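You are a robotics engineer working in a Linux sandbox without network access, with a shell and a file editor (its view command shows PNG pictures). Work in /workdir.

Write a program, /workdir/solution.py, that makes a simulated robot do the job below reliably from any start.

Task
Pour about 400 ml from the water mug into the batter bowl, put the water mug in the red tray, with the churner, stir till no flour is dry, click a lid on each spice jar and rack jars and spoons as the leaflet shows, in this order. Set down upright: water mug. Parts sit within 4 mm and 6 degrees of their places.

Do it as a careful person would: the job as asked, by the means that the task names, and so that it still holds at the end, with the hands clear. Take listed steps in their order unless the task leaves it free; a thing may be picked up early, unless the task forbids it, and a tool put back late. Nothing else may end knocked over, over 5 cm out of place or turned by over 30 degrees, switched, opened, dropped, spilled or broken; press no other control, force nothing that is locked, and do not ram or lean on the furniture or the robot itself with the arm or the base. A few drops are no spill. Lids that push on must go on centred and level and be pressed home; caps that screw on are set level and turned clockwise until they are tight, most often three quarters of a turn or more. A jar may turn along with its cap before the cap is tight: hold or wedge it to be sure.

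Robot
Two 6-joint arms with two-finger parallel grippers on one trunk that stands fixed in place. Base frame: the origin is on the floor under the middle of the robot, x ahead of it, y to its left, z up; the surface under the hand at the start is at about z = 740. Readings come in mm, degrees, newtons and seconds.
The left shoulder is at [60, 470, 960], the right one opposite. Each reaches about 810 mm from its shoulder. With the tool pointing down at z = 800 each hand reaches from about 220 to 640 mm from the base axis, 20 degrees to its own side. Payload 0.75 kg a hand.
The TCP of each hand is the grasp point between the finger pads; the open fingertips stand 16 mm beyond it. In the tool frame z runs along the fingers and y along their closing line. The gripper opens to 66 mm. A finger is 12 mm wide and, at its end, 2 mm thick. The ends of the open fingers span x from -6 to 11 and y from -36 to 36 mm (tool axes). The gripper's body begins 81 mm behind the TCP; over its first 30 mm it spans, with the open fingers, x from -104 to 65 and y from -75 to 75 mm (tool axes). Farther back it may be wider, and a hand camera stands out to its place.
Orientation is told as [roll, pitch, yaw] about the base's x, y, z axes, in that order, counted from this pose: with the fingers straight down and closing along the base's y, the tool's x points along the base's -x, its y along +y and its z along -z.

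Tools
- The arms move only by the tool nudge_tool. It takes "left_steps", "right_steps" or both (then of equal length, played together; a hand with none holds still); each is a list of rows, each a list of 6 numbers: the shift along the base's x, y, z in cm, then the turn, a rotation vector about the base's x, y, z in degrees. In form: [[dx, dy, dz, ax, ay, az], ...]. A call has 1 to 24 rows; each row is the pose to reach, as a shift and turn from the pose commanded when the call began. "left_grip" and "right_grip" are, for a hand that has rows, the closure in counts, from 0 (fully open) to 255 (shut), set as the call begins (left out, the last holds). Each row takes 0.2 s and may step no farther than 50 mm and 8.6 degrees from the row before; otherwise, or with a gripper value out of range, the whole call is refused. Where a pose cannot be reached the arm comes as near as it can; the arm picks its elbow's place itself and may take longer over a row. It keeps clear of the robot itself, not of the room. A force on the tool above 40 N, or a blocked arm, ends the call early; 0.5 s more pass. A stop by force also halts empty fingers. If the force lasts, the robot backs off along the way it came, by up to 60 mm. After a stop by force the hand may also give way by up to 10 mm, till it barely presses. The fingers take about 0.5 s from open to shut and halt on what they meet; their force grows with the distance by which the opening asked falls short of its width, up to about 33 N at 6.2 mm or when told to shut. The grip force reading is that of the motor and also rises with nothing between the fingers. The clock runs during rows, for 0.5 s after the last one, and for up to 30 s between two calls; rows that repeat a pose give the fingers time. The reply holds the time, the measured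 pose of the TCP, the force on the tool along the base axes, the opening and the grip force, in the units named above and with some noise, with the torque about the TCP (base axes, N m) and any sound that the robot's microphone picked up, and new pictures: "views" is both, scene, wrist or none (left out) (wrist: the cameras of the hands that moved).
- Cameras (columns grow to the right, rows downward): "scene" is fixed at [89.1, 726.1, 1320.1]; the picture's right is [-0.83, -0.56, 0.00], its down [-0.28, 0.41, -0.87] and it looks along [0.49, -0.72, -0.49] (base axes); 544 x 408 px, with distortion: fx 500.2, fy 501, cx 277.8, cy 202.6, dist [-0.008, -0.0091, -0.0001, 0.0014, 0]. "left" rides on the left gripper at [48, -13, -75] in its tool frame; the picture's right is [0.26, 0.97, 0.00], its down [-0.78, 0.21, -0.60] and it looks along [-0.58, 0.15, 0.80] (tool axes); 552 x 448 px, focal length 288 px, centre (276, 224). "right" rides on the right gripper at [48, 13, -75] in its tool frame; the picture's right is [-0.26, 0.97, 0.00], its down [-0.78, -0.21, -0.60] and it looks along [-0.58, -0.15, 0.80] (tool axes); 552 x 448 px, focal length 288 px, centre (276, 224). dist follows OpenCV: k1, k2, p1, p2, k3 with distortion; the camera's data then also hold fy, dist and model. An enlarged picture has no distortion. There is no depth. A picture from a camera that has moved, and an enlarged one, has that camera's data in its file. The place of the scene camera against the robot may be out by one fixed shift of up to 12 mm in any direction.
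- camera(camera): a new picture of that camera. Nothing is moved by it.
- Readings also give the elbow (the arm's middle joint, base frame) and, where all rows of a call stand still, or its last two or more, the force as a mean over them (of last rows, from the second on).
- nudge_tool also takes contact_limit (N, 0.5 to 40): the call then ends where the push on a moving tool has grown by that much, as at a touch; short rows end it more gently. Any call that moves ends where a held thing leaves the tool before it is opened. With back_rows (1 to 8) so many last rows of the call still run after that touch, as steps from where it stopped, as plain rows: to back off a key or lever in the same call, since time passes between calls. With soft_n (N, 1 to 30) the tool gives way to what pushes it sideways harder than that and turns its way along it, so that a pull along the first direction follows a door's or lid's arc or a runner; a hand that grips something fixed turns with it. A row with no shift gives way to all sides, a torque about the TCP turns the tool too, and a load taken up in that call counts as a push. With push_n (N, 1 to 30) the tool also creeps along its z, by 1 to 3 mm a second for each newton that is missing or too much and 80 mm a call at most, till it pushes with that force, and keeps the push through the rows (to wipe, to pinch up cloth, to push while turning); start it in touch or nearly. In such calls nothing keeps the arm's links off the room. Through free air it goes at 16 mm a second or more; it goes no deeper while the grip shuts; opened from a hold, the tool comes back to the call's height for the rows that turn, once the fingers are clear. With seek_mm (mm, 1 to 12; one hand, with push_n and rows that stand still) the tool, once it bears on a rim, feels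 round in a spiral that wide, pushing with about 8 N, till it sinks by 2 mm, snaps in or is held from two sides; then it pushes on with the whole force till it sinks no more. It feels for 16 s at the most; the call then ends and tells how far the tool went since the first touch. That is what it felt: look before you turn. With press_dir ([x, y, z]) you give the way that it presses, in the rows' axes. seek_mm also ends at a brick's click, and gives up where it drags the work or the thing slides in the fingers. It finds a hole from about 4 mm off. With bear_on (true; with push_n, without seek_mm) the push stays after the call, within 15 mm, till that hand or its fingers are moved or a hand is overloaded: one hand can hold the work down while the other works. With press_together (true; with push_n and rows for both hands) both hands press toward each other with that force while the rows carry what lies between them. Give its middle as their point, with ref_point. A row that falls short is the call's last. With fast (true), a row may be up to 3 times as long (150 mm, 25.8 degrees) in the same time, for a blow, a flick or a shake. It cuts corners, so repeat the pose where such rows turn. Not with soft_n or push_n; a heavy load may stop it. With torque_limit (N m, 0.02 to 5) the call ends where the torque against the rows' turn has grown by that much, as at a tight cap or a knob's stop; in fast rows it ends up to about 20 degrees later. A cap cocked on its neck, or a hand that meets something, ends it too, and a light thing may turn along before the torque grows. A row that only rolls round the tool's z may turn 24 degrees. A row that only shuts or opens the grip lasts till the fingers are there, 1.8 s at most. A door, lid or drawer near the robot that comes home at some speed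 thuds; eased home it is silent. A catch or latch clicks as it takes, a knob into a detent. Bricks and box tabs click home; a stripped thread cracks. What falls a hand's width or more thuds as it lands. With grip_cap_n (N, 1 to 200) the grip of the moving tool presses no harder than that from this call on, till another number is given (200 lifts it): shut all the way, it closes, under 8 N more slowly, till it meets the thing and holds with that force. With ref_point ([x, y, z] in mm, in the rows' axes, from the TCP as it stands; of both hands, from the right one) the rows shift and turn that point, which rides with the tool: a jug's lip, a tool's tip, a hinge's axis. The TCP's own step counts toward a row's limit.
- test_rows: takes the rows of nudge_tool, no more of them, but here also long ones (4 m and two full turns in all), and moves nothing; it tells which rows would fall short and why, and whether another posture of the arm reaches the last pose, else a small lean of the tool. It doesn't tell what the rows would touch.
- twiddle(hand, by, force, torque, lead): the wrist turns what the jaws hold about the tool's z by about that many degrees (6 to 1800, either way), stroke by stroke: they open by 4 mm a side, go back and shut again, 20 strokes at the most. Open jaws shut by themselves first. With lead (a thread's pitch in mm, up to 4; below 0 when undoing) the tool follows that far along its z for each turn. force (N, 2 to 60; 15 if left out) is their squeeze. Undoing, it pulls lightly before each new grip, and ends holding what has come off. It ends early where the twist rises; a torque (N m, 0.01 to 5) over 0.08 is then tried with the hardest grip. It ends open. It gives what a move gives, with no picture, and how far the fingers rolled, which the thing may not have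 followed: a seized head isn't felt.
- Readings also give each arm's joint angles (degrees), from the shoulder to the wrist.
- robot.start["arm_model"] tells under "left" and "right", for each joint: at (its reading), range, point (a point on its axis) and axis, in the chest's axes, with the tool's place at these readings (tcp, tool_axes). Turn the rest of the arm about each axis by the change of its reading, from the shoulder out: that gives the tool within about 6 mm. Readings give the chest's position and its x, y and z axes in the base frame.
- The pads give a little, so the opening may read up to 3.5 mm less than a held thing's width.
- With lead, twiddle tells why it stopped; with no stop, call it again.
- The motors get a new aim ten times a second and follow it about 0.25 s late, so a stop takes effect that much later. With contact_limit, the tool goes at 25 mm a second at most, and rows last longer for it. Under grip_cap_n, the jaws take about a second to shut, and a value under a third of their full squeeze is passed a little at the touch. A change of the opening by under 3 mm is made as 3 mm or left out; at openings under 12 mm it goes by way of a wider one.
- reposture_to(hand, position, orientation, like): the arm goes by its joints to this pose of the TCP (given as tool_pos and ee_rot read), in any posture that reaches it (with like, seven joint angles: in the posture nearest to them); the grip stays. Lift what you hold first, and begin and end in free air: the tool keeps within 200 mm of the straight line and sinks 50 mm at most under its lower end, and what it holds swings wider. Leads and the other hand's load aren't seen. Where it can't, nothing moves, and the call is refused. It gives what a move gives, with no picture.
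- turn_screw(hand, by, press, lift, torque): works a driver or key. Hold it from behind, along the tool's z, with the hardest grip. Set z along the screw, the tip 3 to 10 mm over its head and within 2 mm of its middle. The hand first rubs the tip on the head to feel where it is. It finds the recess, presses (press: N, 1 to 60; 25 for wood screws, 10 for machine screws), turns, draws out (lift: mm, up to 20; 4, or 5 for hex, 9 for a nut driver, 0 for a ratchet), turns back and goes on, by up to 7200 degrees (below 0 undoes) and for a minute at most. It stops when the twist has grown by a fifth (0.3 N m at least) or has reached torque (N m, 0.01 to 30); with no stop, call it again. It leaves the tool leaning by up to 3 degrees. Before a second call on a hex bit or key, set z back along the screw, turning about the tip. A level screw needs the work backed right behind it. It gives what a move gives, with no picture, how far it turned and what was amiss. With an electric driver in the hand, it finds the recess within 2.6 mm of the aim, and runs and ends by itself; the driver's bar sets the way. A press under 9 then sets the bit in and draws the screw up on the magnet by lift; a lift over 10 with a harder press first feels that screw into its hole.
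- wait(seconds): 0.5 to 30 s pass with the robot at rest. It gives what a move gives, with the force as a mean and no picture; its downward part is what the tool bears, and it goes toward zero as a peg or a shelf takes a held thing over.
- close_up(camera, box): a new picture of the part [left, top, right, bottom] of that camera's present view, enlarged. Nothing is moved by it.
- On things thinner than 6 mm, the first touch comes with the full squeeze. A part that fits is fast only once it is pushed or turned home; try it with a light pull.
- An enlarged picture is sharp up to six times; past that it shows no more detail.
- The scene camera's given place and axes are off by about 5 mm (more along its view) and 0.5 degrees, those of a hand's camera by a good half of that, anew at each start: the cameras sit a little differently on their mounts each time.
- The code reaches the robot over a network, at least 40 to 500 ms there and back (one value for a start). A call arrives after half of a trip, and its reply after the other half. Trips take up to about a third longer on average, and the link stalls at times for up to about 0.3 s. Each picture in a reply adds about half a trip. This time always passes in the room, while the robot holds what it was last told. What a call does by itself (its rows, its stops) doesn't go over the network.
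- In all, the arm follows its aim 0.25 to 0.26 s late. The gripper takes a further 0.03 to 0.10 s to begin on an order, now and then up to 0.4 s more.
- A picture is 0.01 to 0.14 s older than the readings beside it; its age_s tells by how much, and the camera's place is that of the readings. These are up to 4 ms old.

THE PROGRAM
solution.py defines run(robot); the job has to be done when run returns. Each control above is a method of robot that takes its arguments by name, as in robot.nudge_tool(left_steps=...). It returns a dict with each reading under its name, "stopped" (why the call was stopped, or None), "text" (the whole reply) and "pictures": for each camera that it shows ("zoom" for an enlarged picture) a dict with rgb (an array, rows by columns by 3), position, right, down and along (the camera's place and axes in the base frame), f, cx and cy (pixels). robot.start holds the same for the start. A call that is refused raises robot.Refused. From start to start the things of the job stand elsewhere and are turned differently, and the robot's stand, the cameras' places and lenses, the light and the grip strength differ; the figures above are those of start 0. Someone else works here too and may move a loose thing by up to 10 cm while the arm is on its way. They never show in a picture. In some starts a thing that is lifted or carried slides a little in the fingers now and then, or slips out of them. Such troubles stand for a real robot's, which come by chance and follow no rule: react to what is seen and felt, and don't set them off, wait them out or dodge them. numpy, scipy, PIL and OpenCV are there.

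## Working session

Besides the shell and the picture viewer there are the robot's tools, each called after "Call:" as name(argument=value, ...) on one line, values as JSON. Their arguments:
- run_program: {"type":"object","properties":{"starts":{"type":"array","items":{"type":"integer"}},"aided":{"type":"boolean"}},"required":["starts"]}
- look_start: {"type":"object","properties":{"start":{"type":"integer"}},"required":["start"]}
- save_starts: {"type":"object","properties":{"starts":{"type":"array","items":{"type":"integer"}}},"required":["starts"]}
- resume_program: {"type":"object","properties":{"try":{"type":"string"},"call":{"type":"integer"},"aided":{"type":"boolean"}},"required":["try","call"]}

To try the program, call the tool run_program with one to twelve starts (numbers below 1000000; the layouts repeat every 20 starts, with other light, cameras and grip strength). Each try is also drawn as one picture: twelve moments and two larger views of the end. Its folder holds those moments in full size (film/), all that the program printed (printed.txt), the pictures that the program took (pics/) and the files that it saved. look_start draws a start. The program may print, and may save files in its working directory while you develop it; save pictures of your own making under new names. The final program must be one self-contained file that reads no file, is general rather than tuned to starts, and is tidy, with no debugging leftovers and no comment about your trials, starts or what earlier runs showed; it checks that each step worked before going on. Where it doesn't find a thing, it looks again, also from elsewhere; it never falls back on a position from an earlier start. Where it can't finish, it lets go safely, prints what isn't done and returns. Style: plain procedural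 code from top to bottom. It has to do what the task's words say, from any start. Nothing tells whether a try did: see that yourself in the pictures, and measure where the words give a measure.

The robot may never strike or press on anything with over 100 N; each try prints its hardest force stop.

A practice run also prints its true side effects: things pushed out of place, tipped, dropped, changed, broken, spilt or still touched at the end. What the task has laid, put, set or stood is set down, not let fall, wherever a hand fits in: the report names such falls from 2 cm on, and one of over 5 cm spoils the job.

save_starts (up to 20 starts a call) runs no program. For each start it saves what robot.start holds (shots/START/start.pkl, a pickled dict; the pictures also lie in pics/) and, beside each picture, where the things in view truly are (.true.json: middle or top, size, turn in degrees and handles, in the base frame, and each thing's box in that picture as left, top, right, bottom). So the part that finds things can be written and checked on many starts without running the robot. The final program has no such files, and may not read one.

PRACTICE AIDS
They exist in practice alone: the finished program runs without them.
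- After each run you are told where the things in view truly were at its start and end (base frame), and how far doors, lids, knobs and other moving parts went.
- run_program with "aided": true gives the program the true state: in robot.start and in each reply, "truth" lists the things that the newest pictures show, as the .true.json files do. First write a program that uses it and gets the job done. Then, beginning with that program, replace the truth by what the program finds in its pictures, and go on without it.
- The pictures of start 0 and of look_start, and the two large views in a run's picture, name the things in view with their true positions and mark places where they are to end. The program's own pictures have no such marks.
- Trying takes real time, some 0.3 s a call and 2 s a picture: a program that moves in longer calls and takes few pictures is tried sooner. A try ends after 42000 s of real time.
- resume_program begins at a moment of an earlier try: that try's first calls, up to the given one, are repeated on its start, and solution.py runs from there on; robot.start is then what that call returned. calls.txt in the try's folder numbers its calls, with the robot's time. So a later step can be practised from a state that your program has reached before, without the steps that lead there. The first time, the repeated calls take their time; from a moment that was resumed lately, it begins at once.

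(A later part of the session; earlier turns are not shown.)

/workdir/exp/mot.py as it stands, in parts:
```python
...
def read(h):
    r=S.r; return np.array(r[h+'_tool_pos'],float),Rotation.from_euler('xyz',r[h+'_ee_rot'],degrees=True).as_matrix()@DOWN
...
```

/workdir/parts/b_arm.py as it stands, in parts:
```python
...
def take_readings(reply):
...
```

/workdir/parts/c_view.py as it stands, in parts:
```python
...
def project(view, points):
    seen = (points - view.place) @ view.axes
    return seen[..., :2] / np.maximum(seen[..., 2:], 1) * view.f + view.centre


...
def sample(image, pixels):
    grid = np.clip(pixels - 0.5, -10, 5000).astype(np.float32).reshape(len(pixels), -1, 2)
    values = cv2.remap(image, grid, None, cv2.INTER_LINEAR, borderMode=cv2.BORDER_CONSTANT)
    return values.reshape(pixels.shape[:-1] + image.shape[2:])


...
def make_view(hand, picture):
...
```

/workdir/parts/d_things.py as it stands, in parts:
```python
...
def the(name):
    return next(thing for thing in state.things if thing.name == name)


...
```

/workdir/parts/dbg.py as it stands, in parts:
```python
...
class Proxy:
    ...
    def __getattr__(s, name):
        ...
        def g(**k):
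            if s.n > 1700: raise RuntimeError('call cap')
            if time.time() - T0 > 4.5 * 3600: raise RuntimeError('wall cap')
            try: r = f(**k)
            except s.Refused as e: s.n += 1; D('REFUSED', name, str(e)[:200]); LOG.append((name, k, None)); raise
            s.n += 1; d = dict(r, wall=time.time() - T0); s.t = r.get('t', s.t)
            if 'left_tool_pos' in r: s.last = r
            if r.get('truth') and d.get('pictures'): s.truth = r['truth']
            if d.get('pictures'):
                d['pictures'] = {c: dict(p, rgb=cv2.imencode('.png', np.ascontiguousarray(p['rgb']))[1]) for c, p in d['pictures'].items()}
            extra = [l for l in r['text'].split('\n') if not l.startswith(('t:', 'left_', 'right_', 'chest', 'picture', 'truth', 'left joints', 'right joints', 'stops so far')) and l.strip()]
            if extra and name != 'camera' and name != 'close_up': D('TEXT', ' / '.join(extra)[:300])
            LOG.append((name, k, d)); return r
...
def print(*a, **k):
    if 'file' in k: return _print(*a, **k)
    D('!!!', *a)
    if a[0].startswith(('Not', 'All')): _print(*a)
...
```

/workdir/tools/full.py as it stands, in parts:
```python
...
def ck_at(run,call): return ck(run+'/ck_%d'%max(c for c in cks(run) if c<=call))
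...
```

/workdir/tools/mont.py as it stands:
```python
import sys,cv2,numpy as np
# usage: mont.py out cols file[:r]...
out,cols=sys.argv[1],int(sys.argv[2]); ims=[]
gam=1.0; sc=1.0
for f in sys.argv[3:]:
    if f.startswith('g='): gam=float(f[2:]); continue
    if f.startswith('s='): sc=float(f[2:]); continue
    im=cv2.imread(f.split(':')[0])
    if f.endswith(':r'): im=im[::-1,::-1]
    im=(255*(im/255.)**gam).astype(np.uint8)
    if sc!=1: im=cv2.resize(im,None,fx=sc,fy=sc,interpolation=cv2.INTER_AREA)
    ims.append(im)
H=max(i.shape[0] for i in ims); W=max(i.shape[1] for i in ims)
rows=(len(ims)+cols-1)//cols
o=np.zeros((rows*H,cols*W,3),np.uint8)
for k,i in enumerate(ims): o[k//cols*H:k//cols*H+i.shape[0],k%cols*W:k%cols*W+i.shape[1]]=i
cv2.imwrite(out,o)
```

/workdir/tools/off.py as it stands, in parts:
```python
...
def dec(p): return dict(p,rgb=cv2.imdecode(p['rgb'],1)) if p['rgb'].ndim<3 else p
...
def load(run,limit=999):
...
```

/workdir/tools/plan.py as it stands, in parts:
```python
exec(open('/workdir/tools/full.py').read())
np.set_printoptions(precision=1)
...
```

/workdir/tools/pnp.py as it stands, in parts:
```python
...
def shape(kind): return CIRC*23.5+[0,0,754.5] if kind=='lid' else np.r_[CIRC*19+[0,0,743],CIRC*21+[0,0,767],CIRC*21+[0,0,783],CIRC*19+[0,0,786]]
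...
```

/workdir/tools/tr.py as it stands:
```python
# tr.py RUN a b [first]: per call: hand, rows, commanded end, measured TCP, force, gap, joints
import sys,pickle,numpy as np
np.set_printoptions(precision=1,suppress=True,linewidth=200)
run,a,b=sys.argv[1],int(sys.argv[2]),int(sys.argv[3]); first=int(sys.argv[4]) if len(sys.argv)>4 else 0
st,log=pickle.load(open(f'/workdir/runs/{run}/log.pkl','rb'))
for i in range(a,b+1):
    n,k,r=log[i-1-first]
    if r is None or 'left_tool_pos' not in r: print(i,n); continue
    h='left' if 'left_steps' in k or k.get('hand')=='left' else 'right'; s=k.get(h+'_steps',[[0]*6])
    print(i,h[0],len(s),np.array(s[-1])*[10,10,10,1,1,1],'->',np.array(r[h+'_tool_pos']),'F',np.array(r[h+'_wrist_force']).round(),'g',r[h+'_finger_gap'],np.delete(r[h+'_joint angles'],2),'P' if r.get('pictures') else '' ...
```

View /workdir/runs/027_start97/film.png

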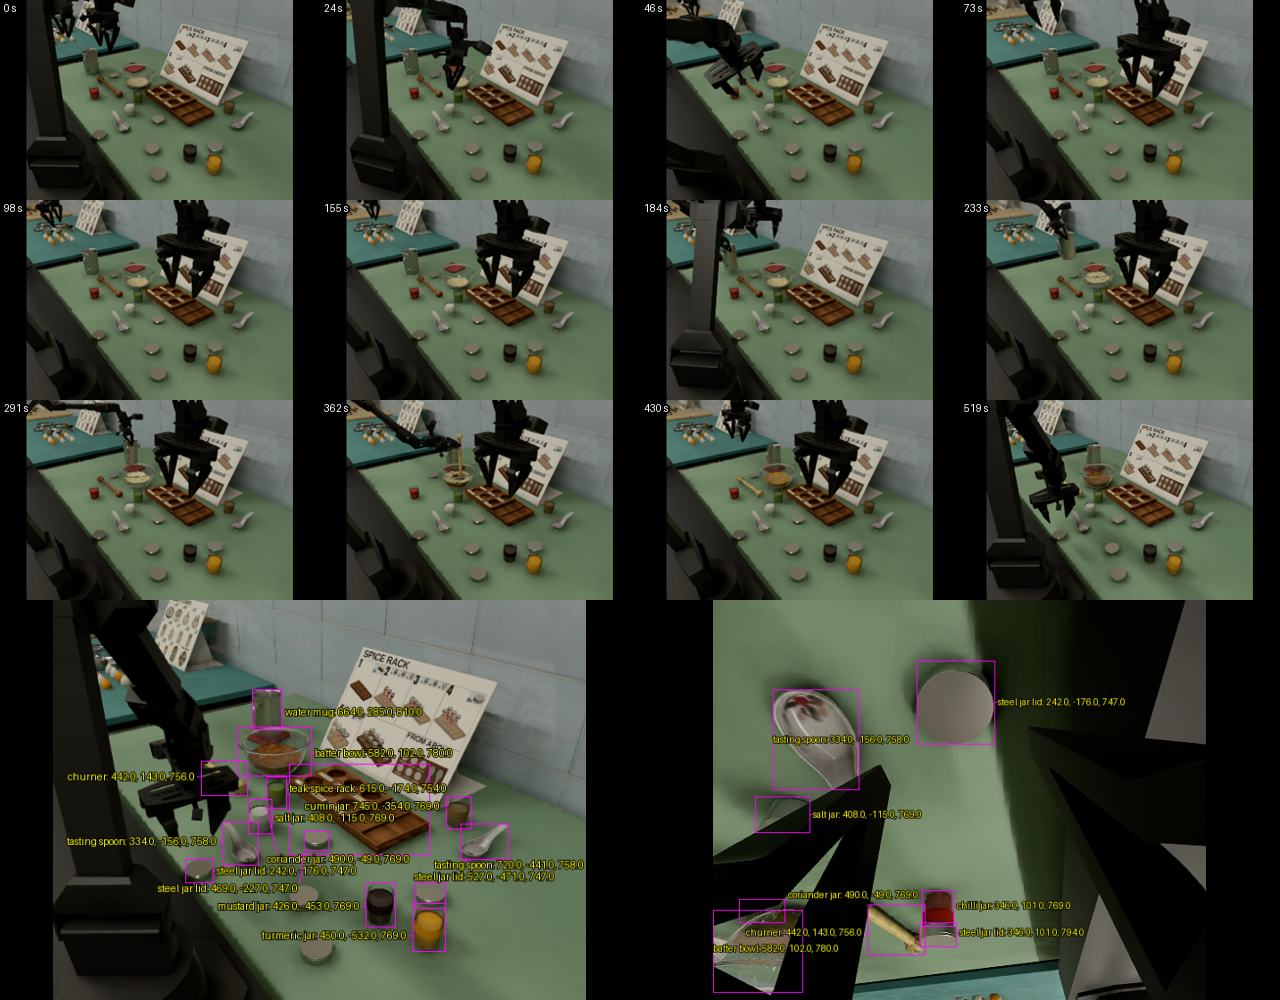

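```bash
cd /workdir && P=runs/027_start82/pics; python tools/mont.py view/m.png 3 s=0.8 $P/199_zoom.png $P/237_zoom.png $P/238_zoom.png $P/243_zoom.png $P/244_zoom.png $P/262_zoom.png; ls $P | grep png | tail -22 | tr '\n' ' '
```

```text
143_left.png 147_left.png 151_left.png 180_left.png 182_left.png 187_left.png 191_left.png 198_left.png 199_zoom.png 230_left.png 233_left.png 236_left.png 237_zoom.png 238_zoom.png 242_left.png 243_zoom.png 244_zoom.png 247_left.png 249_left.png 252_left.png 261_left.png 262_zoom.png 
```

View /workdir/view/m.png

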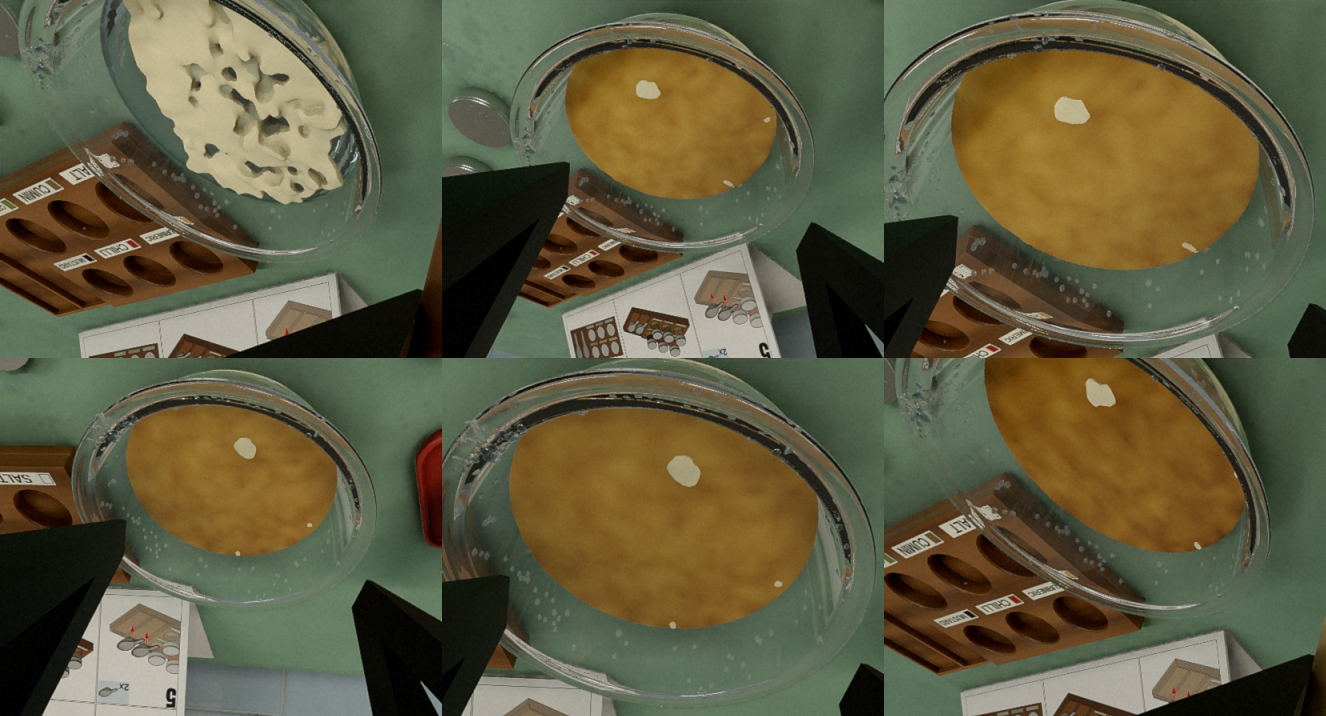

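```bash
cd /workdir && cat tools/full.py; sed -n '/^def make_view/,/^def project/p' parts/c_view.py; ls runs/027_start82/*.pkl runs/027_start97/*.pkl| tr '\n' ' '; python - <<'E'
import pickle
st,log=pickle.load(open('/workdir/runs/027_start82/log.pkl','rb'))
r=[r for n,k,r in log if r and r.get('truth')]
import json
for x in (r[0],r[-3]):
    for t in x['truth']:
        if any(w in t['name'] for w in ('bowl','mug','churner')): print(t)
print(r[-3].keys())
E
```

```text
# offline helpers with all parts
exec(open('/workdir/tools/off.py').read())
for _f in sorted(glob.glob('/workdir/parts/[e-z]_*.py')): exec(compile(open(_f).read(),_f,'exec'))
def pics(run,calls,first=0):
    st,log=pickle.load(open(f'/workdir/runs/{run}/log.pkl','rb'))
    return [list(dec(p)['rgb'][...,::-1] for p in log[c-1-first][2]['pictures'].values())[0] for c in calls]
def cks(run): return sorted(int(f.split('_')[-1][:-4]) for f in glob.glob('/workdir/runs/%s/ck_*'%run))
def ck_at(run,call): return ck(run+'/ck_%d'%max(c for c in cks(run) if c<=call))
RUNS={**{s-20:'021_start%d'%s for s in range(30,40)},**{s:'020_start%d'%s for s in (1,2,3,4,5,7,8,9)},0:'023_start40',6:'023_start46'}
def surveyed(run):
    """state right after the survey, with the present perception (cached)"""
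    import os
    f='/tmp/sv_%s.pkl'%run
    if not os.path.exists(f):
        n=ck(run+'/ck_%d'%cks(run)[1]); V=list(logviews(run,range(1,n+1)).values()); T=state.things; state.things=[]; find_leaflet(V); state.things=T
        m=the('mug'); m.axes=handle_first(m,V); pickle.dump(vars(state),open(f,'wb'))
    vars(state).update(pickle.load(open(f,'rb')))
def S(s): return '%s tilt%d sw%d c%.1f r%d' % (s.hand[0], np.degrees(np.arccos(-s.hold.axes[2, 2])) + .5, wrap(forward(work_pose(s)[1]) - azimuth_to(s.hand, s.site.origin)), s.cost, apart(s.site.origin, SHOULDER[s.hand])) if s else None
def make_view(hand, picture):
    arm = state.arms[hand]
    axes = camera_axes(picture) @ arm.mount[1].T
    view = blank_view(hand, nominal_joints(hand, picture['position'] - axes @ arm.mount[0], axes, arm.q), picture)
    view.rgb = cv2.GaussianBlur(picture['rgb'].astype(np.float32), (0, 0), 0.6)
    logs = np.log(view.rgb + 4)
    view.colour = np.dstack([logs[..., 0] - logs[..., 1], logs[..., 2] - logs[..., 1], logs[..., 1]])
    spots = project(view, table_grid(8))
    seen = sample(view.colour, spots)[sample(view.free, spots) > 0.99]
    green = seen[(seen[:, 0] < -0.07) & (seen[:, 1] < -0.04) & (seen[:, 1] > -0.45) & (seen[:, 2] > 3.9)]
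    if len(green) > 40:
        arm.table_colour = np.median(green, axis=0)
    view.colour -= arm.table_colour
    view.colour[view.rgb.min(2) > 225] = GLINT
    return view


def table_grid(step):
    return np.stack(np.meshgrid(*[np.arange(a, b, step) for a, b in SEARCH_AREA.T], [TABLE], indexing='ij'), -1)[:, :, 0]


def likeness(colours, name):
    """How well colours match a named one, from 0 to 1."""
    a, b, brightness, spread = COLOURS[name]
    tolerance = 0.06 + 0.25 * np.hypot(a, b)
    return np.exp(-((colours[..., 0] - a) ** 2 + (colours[..., 1] - b) ** 2) / tolerance ** 2
                  - ((colours[..., 2] - brightness) / spread) ** 2 / 2).astype(np.float32)


# ------------------------------------------------------------- calibration

# Joint offsets, base shift, base tilt, camera shift and camera turn.
ERROR_SPREAD = np.array([0.7, 0.7, 0.7, 2, 2, 3, 6, 6, 6, 0.3, 0.3, 2, 2, 2, 0.3, 0.3, 0.3])


def camera_slopes(view):
    """How the camera shifts and turns (radians) with each of its arm's errors."""
    def change(errors):
        place, axes = camera_pose(view, errors)
        spin = axes @ view.axes.T
        return np.r_[place, spin[2, 1], spin[0, 2], spin[1, 0]]
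    return slopes(change, state.arms[view.hand].errors, 0.01)[1]


def round_blobs(view):
    """The free-standing jar-sized patches of a view: middle pixel, height and colour number."""
    mask = ((view.colour[..., 0] > 0.1) | (view.colour[..., 1] < -0.3)) * view.free
    mask = cv2.morphologyEx(mask.astype(np.uint8), cv2.MORPH_OPEN, np.ones((3, 3)))
    blobs = []
    for contour in cv2.findContours(mask, cv2.RETR_EXTERNAL, cv2.CHAIN_APPROX_NONE)[0]:
        pixels = contour[:, 0] + 0.5
        if cv2.contourArea(contour) < max(120, 0.85 * cv2.contourArea(cv2.convexHull(contour))) \
                or sample(view.free, pixels + 2 * unit(pixels - pixels.mean(0))).min() < 0.5:
            continue
        colour = np.median(sample(view.colour, 0.6 * pixels + 0.4 * pixels.mean(0)), axis=0)
        name = max(SPICES + ('steel',), key=lambda name: likeness(colour, name))
        pale = name in ('salt', 'steel')
        height = 14.5 if pale else 25.0
        middle, sides, _ = cv2.minAreaRect(back_project(view, pixels, height)[:, :2].astype(np.float32))
        if np.all((middle > SEARCH_AREA[0]) & (middle < SEARCH_AREA[1])) and 38 < min(sides) < 60 \
                and max(sides) < (min(sides) + 6 if pale else 105) and unit(view.place - at(middle, height))[2] > 0.55:
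            blobs.append(np.r_[project(view, at(middle, height)), height, 6 if pale else SPICES.index(name)])
    return np.array(blobs).reshape(-1, 4)


def calibrate_roughly(views):
    """Fit both arms' errors so that the blobs of all views fall on each other."""
    found = [(view, blobs) for view, blobs in ((view, round_blobs(view)) for view in views) if len(blobs)]
    if len(found) < 6:
        raise Trouble('too little was seen to calibrate the cameras')
    colour = np.concatenate([blobs[:, 3] for _, blobs in found])
    first, second = np.where(np.triu(colour[:, None] == colour, 1))
    prior = np.tile(ERROR_SPREAD, 2) ** -2
    for width in (45, 35, 28, 22, 17, 13, 10, 8, 6, 5, 4, 4):
        places, shifts = [], []
        for view, blobs in found:
            points = back_project(view, blobs[:, :2], blobs[:, 2])
            rays, twist = (points - view.place)[:, :, None], camera_slopes(view)
            moves = twist[:3] + np.cross(twist[3:], rays, axisa=0, axisb=1, axisc=1)
            shift = np.zeros((len(points), 2, 34))
            shift[:, :, error_slice(view.hand)] = (moves - rays * moves[:, 2:] / rays[:, 2:])[:, :2]
            places.append(points[:, :2])
            shifts.append(shift)
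        places, shifts = np.concatenate(places), np.concatenate(shifts)
        gaps = places[first] - places[second]
        misfit = (length(gaps) / width) ** 2
        weight = np.where(colour[first] < 6, 1 / (1 + misfit) ** 2, np.exp(-misfit)) / (2 * width + 10)
        rows = (shifts[first] - shifts[second]).reshape(-1, 34)
        weighted = rows.T * np.repeat(weight, 2)
        pull = weighted @ gaps.ravel() + prior * all_errors()
        adjust_errors(-np.linalg.solve(weighted @ rows + np.diag(prior), pull), views)


def error_slice(hand):
    return slice(0, 17) if hand == 'left' else slice(17, 34)


def all_errors():
    return np.r_[state.arms['left'].errors, state.arms['right'].errors]


def adjust_errors(step, views):
    for hand, arm in state.arms.items():
        arm.errors = arm.errors + step[error_slice(hand)]
    for view in views:
        view.place, view.axes = camera_pose(view)

runs/027_start82/ck_112.pkl runs/027_start82/ck_149.pkl runs/027_start82/ck_2.pkl runs/027_start82/ck_55.pkl runs/027_start82/log.pkl runs/027_start97/ck_109.pkl runs/027_start97/ck_140.pkl runs/027_start97/ck_197.pkl runs/027_start97/ck_2.pkl runs/027_start97/ck_236.pkl runs/027_start97/ck_55.pkl runs/027_start97/log.pkl {'name': 'water mug', 'centre': [475.0, 293.0, 805.0], 'size': [125.0, 84.0, 129.0], 'yaw': -175.0, 'tilt': 0, 'foot_top_z': [740.0, 869.0], 'handles': [[419.0, 287.0, 815.0]]}
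{'name': 'batter bowl', 'centre': [630.0, 55.0, 780.0], 'size': [184.0, 184.0, 81.0], 'yaw': -90.0, 'tilt': 0, 'foot_top_z': [740.0, 821.0]}
{'name': 'mug tray', 'top': [641.0, 250.0, 745.0], 'size': [107.0, 107.0], 'yaw': -66.0}
{'name': 'churner', 'centre': [455.0, 106.0, 756.0], 'size': [31.0, 31.0, 228.0], 'yaw': -2.0, 'tilt': 90, 'foot_top_z': [740.0, 771.0]}
{'name': 'water mug', 'centre': [626.0, 244.0, 810.0], 'size': [125.0, 84.0, 129.0], 'yaw': -151.0, 'tilt': 0, 'foot_top_z': [745.0, 874.0], 'handles': [[577.0, 218.0, 820.0]]}
{'name': 'batter bowl', 'centre': [630.0, 55.0, 780.0], 'size': [184.0, 184.0, 81.0], 'yaw': -90.0, 'tilt': 0, 'foot_top_z': [740.0, 821.0]}
{'name': 'mug tray', 'top': [641.0, 250.0, 745.0], 'size': [107.0, 107.0], 'yaw': -66.0}
{'name': 'churner', 'centre': [625.0, 13.0, 882.0], 'size': [31.0, 31.0, 228.0], 'yaw': -43.0, 'tilt': 0, 'foot_top_z': [768.0, 996.0]}
dict_keys(['stopped', 'text', 't', 'left_tool_pos', 'left_ee_rot', 'left_wrist_force', 'left_torque', 'left_finger_gap', 'left_gripper_force', 'left_joint angles', 'left_elbow', 'right_tool_pos', 'right_ee_rot', 'right_wrist_force', 'right_torque', 'right_finger_gap', 'right_gripper_force', 'right_joint angles', 'right_elbow', "left joints allow a turn about the tool's z of", 'chest position', 'chest axes', 'truth', 'pictures', 'wall'])
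```

```bash
cd /workdir && cat > /tmp/b1.py <<'E'
exec(open('/workdir/tools/full.py').read())
run='027_start82'; ck_at(run,149)
st,log=pickle.load(open(f'/workdir/runs/{run}/log.pkl','rb'))
bowl=the('bowl'); ims=[]; t=0
for i,(n,k,r) in enumerate(log):
    if r and 't' in r: t=r['t']
    if r and 'left_tool_pos' in r: take_readings(r)
    if i>196 and n=='close_up':
        v=make_view('left',dec(r['pictures']['zoom']))
        g=np.arange(-90,90,0.5); spots=np.stack(np.meshgrid(g,g,[42.]),-1)[:,:,0]
        im=sample(v.rgb,project(v,bowl.origin+spots)); im=np.ascontiguousarray(np.clip(im*1.3,0,255).astype(np.uint8)[...,::-1])
        cv2.putText(im,'%.1f'%t,(5,20),0,0.7,(255,255,255),2); ims.append(im)
cv2.imwrite('/workdir/view/m.png',np.hstack(ims))
E
python /tmp/b1.py; python tools/tr.py 027_start82 168 196 | cut -c1-110; sed -n '168,196p' runs/027_start82/calls.txt | cut -c1-12 | tr '\n' ';'
```

```text
168 l 3 [ -0.2   0.1 -18.5  -0.1  -0.3  -0. ] -> [ 641.7   64.5 1023.4] F [ 1. -1.  2.] g 14.2 [ 35.   39.2  7
169 l 24 [-14.9   9.2 -62.2  -0.7  -1.6   0.5] -> [627.2  74.2 942.6] F [ 8. -5. -5.] g 14.2 [ 35.3  44.7  82.
170 l 24 [43.5  8.2  2.5 -0.1 -0.1  0.2] -> [669.4  81.5 939.3] F [10. -7. -4.] g 14.4 [ 31.9  50.4  71.6  -4.
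171 l 24 [-31.5 -52.8 -14.7   0.8   1.1  -0.4] -> [633.5  30.2 939.5] F [-8.  6.  3.] g 14.4 [ 38.7  50.2  71.
172 l 24 [-23.6  71.9  10.7  -0.6  -1.    0.3] -> [613.8  99.8 941. ] F [ 8. -4. -6.] g 14.2 [ 33.7  41.1  90.
173 l 24 [ 79.4 -31.3   8.   -0.4  -0.1  -0. ] -> [692.6  67.9 940.4] F [11. -8. -4.] g 14.4 [ 31.8  55.5  60.
174 l 24 [-84.1 -50.1 -15.3   0.9   1.3  -0.6] -> [608.7  23.5 944.6] F [-7.  8.  2.] g 14.2 [ 41.1  47.1  77.
175 l 24 [ 19.8 101.7  12.7  -0.5  -1.3   0.7] -> [628.8 120.7 947.3] F [ 9. -5. -4.] g 14.2 [ 30.5  40.7  90.
176 l 13 [ 10.9 -55.2  36.6   0.1   0.8  -0.5] -> [639.9  66.2 977.6] F [ 8. -5. -5.] g 14.2 [ 35.1  43.1  77.
177 l 11 [ 2.8  2.6 49.2 -0.7 -0.9  0.1] -> [ 643.2   67.6 1018.7] F [ 1.  0. -5.] g 14.2 [ 34.8  39.4  75.3  
178 l 4 [-0.8  0.3 22.1  0.1  0.2 -0.1] -> [ 643.4   67.6 1042.4] F [ 1. -2. -5.] g 14.2 [ 34.8  37.6  73.8   
179 l 24 [-209.5    1.9  -23.7   84.2   36.2  -38.7] -> [ 435.5   71.5 1041.1] F [-2.  3. -3.] g 14.2 [ 48.5  
180 l 3 [-9.1  5.7 19.3 -0.1 -0.1 -0.8] -> [ 427.    74.4 1054.6] F [ 10. -12.   4.] g 14.2 [ 48.9  42.5  25.6
181 l 14 [  38.6  -33.9 -270.6    1.4    1.1    1.6] -> [462.3  44.8 799.9] F [ 1. -1.  3.] g 14.2 [ 48.3  56.
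182 l 4 [ -4.7  -2.9 -20.7   0.    0.5  -0.5] -> [457.7  42.4 779.3] F [ 1. -2.  1.] g 14.2 [ 48.8  57.7  50.1
183 l 2 [ 3.4  0.3  1.6 -0.1 -0.1  0.3] -> [455.9  43.4 776.2] F [-8.  9.  1.] g 14.2 [ 48.8  58.2  49.7  -5.1
184 l 2 [ 0.4  3.2 -4.3  0.4 -0.1 -0. ] -> [457.9  43.6 775.4] F [-0.  0.  2.] g 14.2 [ 48.6  58.3  49.7  -5.2
185 l 2 [-0.3  0.5 -5.9  0.1  0.  -0.1] -> [457.9  44.  770.1] F [ 1. -2.  2.] g 14.2 [ 48.6  58.5  50.4  -5.2
186 l 2 [ 0.  -0.  -3.2  0.  -0.  -0. ] -> [457.2  44.8 766.7] F [-1.  0.  3.] g 14.2 [ 48.6  58.8  50.4  -5.2
187 l 2 [ 0.  -0.  -3.2 -0.  -0.   0.4] -> [458.4  44.2 763.7] F [ 0. -0.  3.] g 14.2 [ 48.6  59.1  50.5  -5.4
188 l 2 [ 0.  -0.  -3.2  0.  -0.   0. ] -> [458.9  43.7 763.4] F [-0.  0.  4.] g 14.2 [ 48.6  59.1  50.5  -5.4
189 l 4 [ 0. -0.  0. -0. -0. -0.] -> [458.7  45.5 759.1] F [-4.  5.  3.] g 28.3 [ 48.4  59.6  50.5  -5.3  66.8
190 l 7 [-8.5 -4.5 83.3 -1.6 -1.  -0.2] -> [449.   45.1 822.7] F [ 1. -2. -4.] g 28.3 [ 49.2  52.8  51.2  -5. 
191 l 5 [-7.  33.5 40.3  0.3  0.4 -0.2] -> [444.7  73.6 868.8] F [ 8. -9. -1.] g 28.3 [ 47.5  43.1  60.6  -4.7
192 l 1 [-0.  0. -0.  0.  0. -0.] -> [444.6  73.7 868.9] F [ 8. -9. -1.] g 28.3 [ 47.5  43.   60.6  -4.7  72.8
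193 l 8 [-24.3   0.4 141.4  -0.3  -0.2  -1. ] -> [ 420.7   73.4 1006.6] F [-0.  0. -4.] g 28.3 [ 49.4  36.9  4
194 l 3 [  2.9   0.4 -15.6   1.4   1.2   0. ] -> [ 421.6   71.9 1007.7] F [-8. 10. -5.] g 28.3 [ 49.4  38.3  4
195 l 1 [-0.  0.  0.  0.  0. -0.] -> [ 421.7   71.9 1007.8] F [-7. 10. -5.] g 28.3 [ 49.4  38.3  42.5  -4.4  9
196 l 4 [-0.  0.  0.  0.  0. -0.] -> [ 421.8   72.2 1008.2] F [ 2. -1.  0.] g 65.9 [ 49.4  38.3  42.5  -4.5  9
168 394.1 s ;169 399.8 s ;170 405.4 s ;171 410.9 s ;172 416.5 s ;173 422.1 s ;174 427.7 s ;175 433.3 s ;176 436.8 s ;177 439.8 s ;178 441.5 s ;179 447.1 s ;180 448.4 s ;181 452.0 s ;182 453.6 s ;183 454.8 s ;184 456.0 s ;185 457.2 s ;186 458.4 s ;187 459.6 s ;188 460.8 s ;189 462.5 s ;190 464.7 s ;191 466.5 s ;192 467.5 s ;193 470.1 s ;194 471.5 s ;195 472.5 s ;196 475.3 s ;
```

View /workdir/view/m.png

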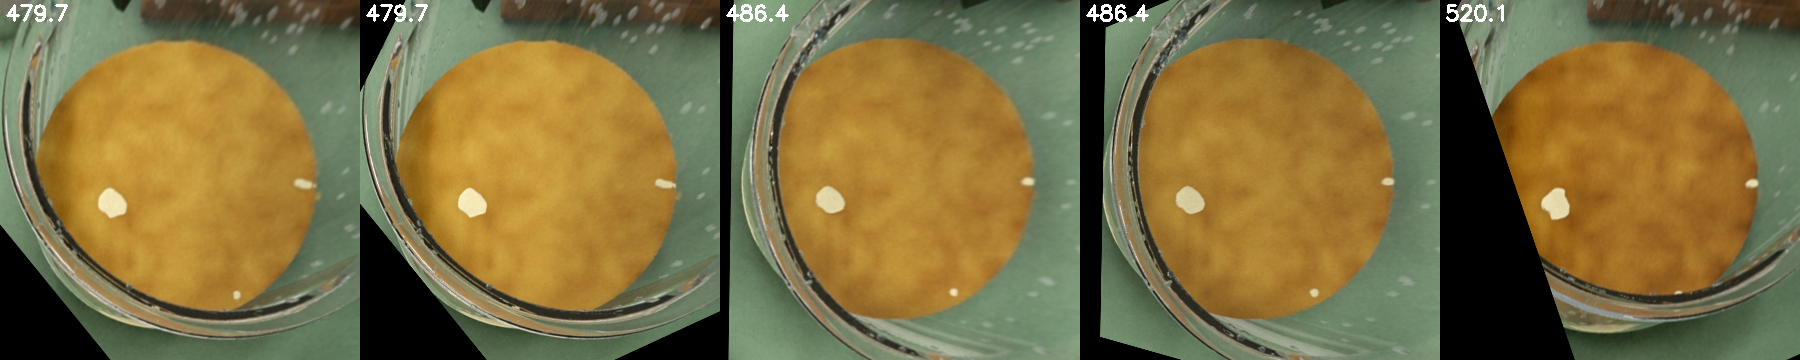

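```bash
cd /workdir && cat > /tmp/b2.py <<'E'
exec(open('/workdir/tools/full.py').read())
ims=[]
for run,c in (('027_start85',(142,179)),('027_start80',(152,193)),('027_start97',(144,186)),):
    st,log=pickle.load(open(f'/workdir/runs/{run}/log.pkl','rb'))
    for c0 in c:
        i=next(i for i in range(c0-1,len(log)) if log[i][2] and log[i][2].get('pictures'))
        ims.append(list(dec(p)['rgb'][...,::-1] for p in log[i][2]['pictures'].values())[0])
cv2.imwrite('/workdir/view/m.png',np.vstack([np.hstack(ims[0::2]),np.hstack(ims[1::2])]))
for run,a,b in (('027_start85',76,92),('027_start86',76,104),('027_start85',153,170)):
    st,log=pickle.load(open(f'/workdir/runs/{run}/log.pkl','rb'))
    T=[(i+1,r['t'],r['wall']) for i,(n,k,r) in enumerate(log) if r and 't' in r and a<=i+1<=b]
    print(run,' '.join('%d:%.1fs@%d'%(y[0],y[1]-x[1],(y[2]-x[2])/(y[1]-x[1])) for x,y in zip(T,T[1:])))
E
python /tmp/b2.py; for r in runs/026_start6[0126] runs/026_start7[79]; do grep "=====\|END" $r/dbg.txt | awk '{for(i=1;i<=NF;i++) if($i=="sim") printf "%d ", $(i+1)} END{print $1}'; done; nproc; uptime
```

```text
027_start85 77:5.2s@1 78:2.9s@1 79:1.8s@1 80:4.1s@1 81:1.6s@1 82:1.2s@1 83:3.4s@24 84:5.4s@102 85:3.4s@142 86:1.8s@132 87:1.6s@123 88:5.4s@52 89:1.9s@1 90:4.0s@1 91:1.6s@1 92:2.7s@2
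027_start86 78:1.5s@2 79:5.5s@1 80:1.2s@1 81:2.5s@46 82:5.4s@48 83:3.3s@53 84:1.7s@44 85:3.3s@51 86:5.5s@110 87:3.4s@126 88:1.9s@101 89:1.7s@104 90:5.5s@56 91:1.7s@20 92:5.5s@21 93:2.9s@21 94:3.0s@20 95:1.9s@20 96:1.5s@21 97:1.1s@24 98:1.0s@26 99:1.1s@23 100:1.1s@2 101:1.0s@3 102:1.1s@2 103:1.1s@1 104:1.1s@1
027_start85 155:4.6s@1 156:1.2s@1 157:5.5s@82 158:5.4s@101 159:5.4s@105 160:5.5s@91 161:5.4s@93 162:5.5s@94 163:5.4s@92 164:3.2s@90 165:2.8s@84 166:1.5s@82 167:5.5s@98 168:1.2s@112 169:3.4s@104 170:1.4s@106
1 128 173 262 353 413 459 520 587 633 738 787 839 889 943 985 1074 1152 1309 1318 [752]
1 122 166 241 308 369 425 463 524 571 571 613 656 692 744 784 826 870 915 922 [577]
1 121 165 241 359 447 496 553 601 649 747 816 860 907 947 985 1088 1254 1372 1380 [837]
1 133 178 262 328 380 451 519 584 654 766 848 916 983 1040 1091 1152 1198 1317 1326 [736]
1 126 170 249 291 373 435 489 535 591 591 660 718 764 840 889 931 984 1101 1109 [663]
2 145 195 294 350 431 509 586 631 687 766 829 896 994 1046 1112 1172 1238 1297 1308 [657]
2
 14:28:39 up 1 day, 14:22,  0 users,  load average: 0.00, 0.00, 0.00
```

View /workdir/view/m.png

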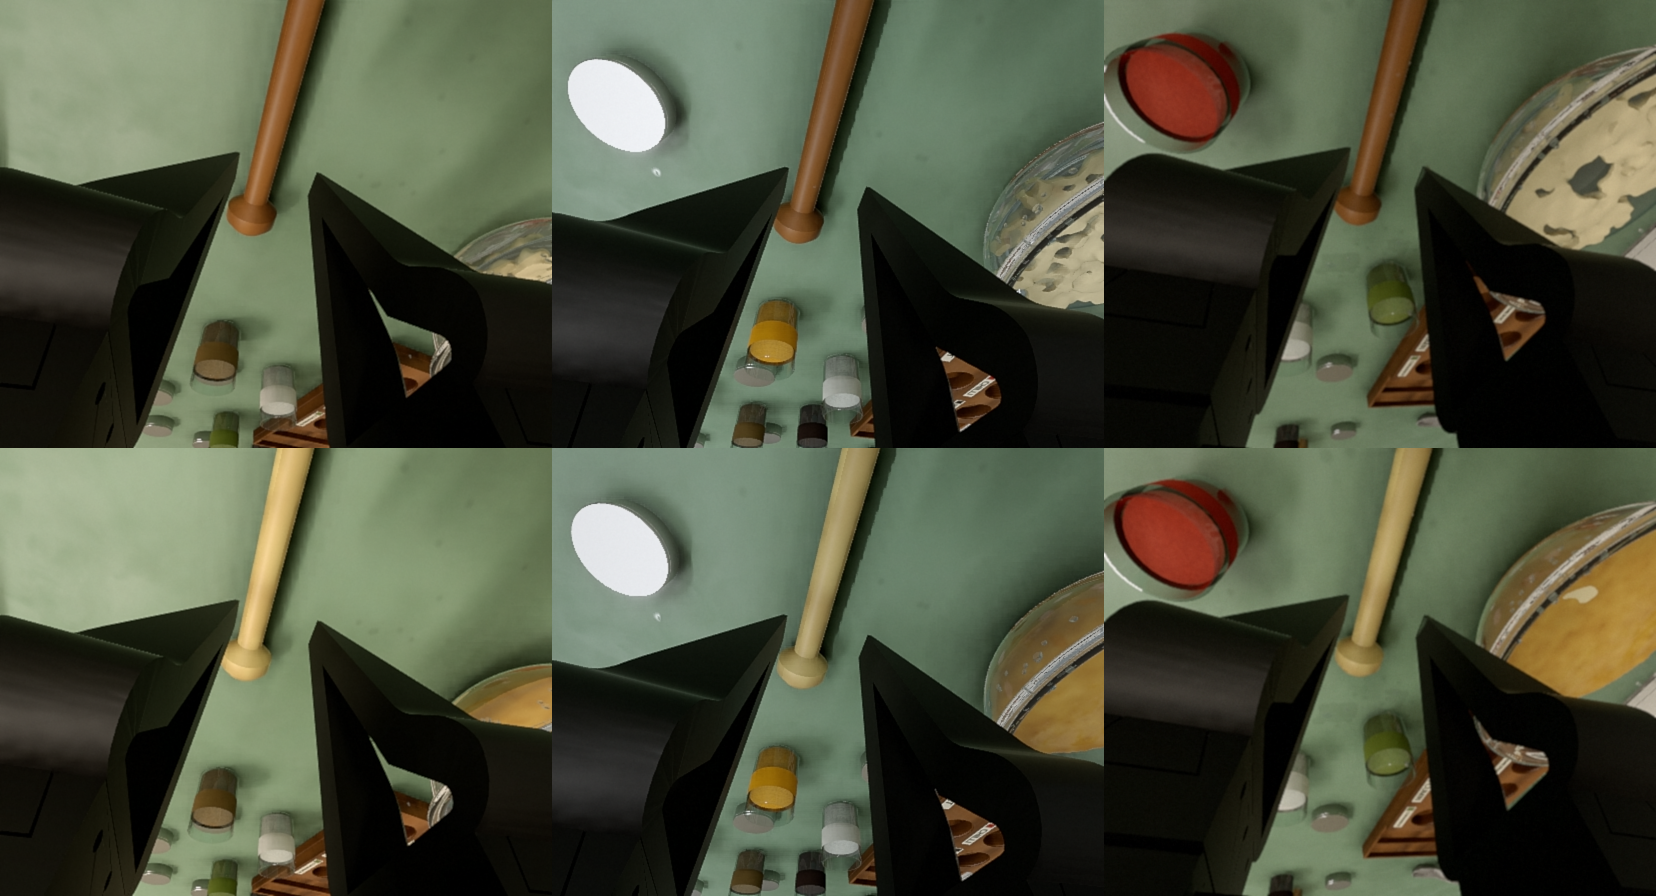

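```bash
cd /workdir && cat > /tmp/b3.py <<'E'
import cv2,glob,numpy as np
rows=[]
for f in sorted(glob.glob('/workdir/runs/027_start*')):
    fr=sorted(glob.glob(f+'/film/*.png'))[-2:]; a,b=[cv2.imread(x) for x in fr]
    hsv=cv2.cvtColor(a,cv2.COLOR_BGR2HSV)
    import json,pickle
    st,log=pickle.load(open(f+'/log.pkl','rb')); p=st['pictures']['scene']
    c=np.array([t['centre'] for t in st['truth'] if 'bowl' in t['name']][0])-p['position']
    x,y=p['cx']+p['f']*(c@p['right'])/(c@p['along']),p['cy']+p['f']*(c@p['down'])/(c@p['along'])
    s=a.shape[1]/p['rgb'].shape[1]; x,y=int(x*s),int(y*s); h=int(45*s)
    col=[]
    for im,n in zip((a,b),fr):
        t=cv2.resize(im[max(y-h*2//3,0):y+h*2//3,max(x-h,0):x+h],(270,180),interpolation=cv2.INTER_CUBIC); t=np.clip(t*1.4,0,255).astype(np.uint8)
        cv2.putText(t,f[-2:]+' '+n.split('_')[-1][:-4],(3,14),0,0.5,(255,255,255),1); col.append(t)
    rows.append(np.vstack(col))
cv2.imwrite('/workdir/view/m.png',np.vstack([np.hstack(rows[:6]),np.hstack(rows[6:])]))
E
python /tmp/b3.py
```

```text
(no output)
```

View /workdir/view/m.png

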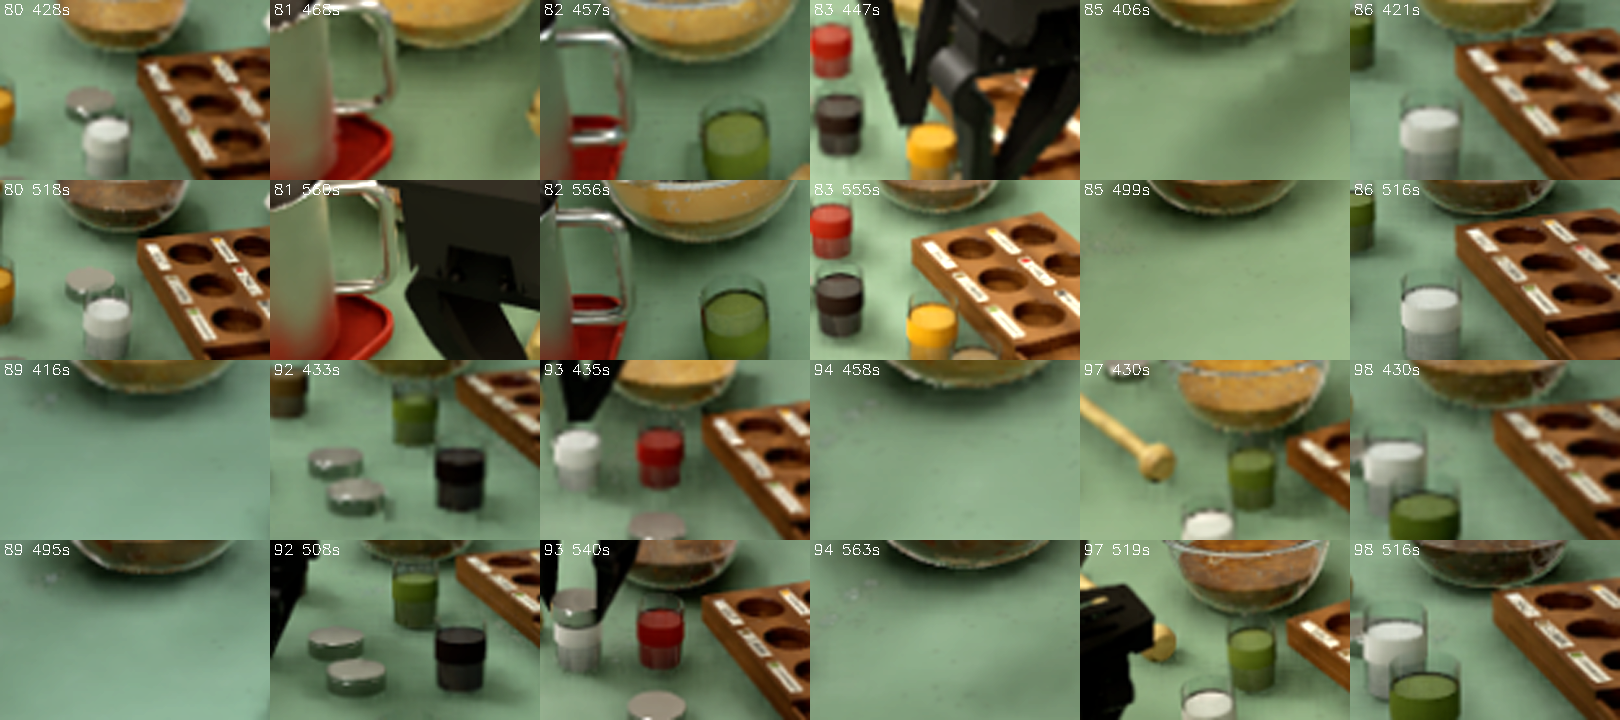

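```bash
cd /workdir && sed -i 's/x,y=int(x\*s),int(y\*s); h=int(45\*s)/x,y=int(x*s),int(y*s)-int(28*s); h=int(50*s)/' /tmp/b3.py && python /tmp/b3.py && python -c "
import cv2;print(cv2.imread('/workdir/runs/027_start97/film/11_519s.png').shape)"; ls runs/027_start97
```

```text
(400, 640, 3)
calls.txt
ck_109.pkl
ck_140.pkl
ck_197.pkl
ck_2.pkl
ck_236.pkl
ck_55.pkl
dbg.txt
film
film.png
log.pkl
pics
printed.txt
solution.py
```

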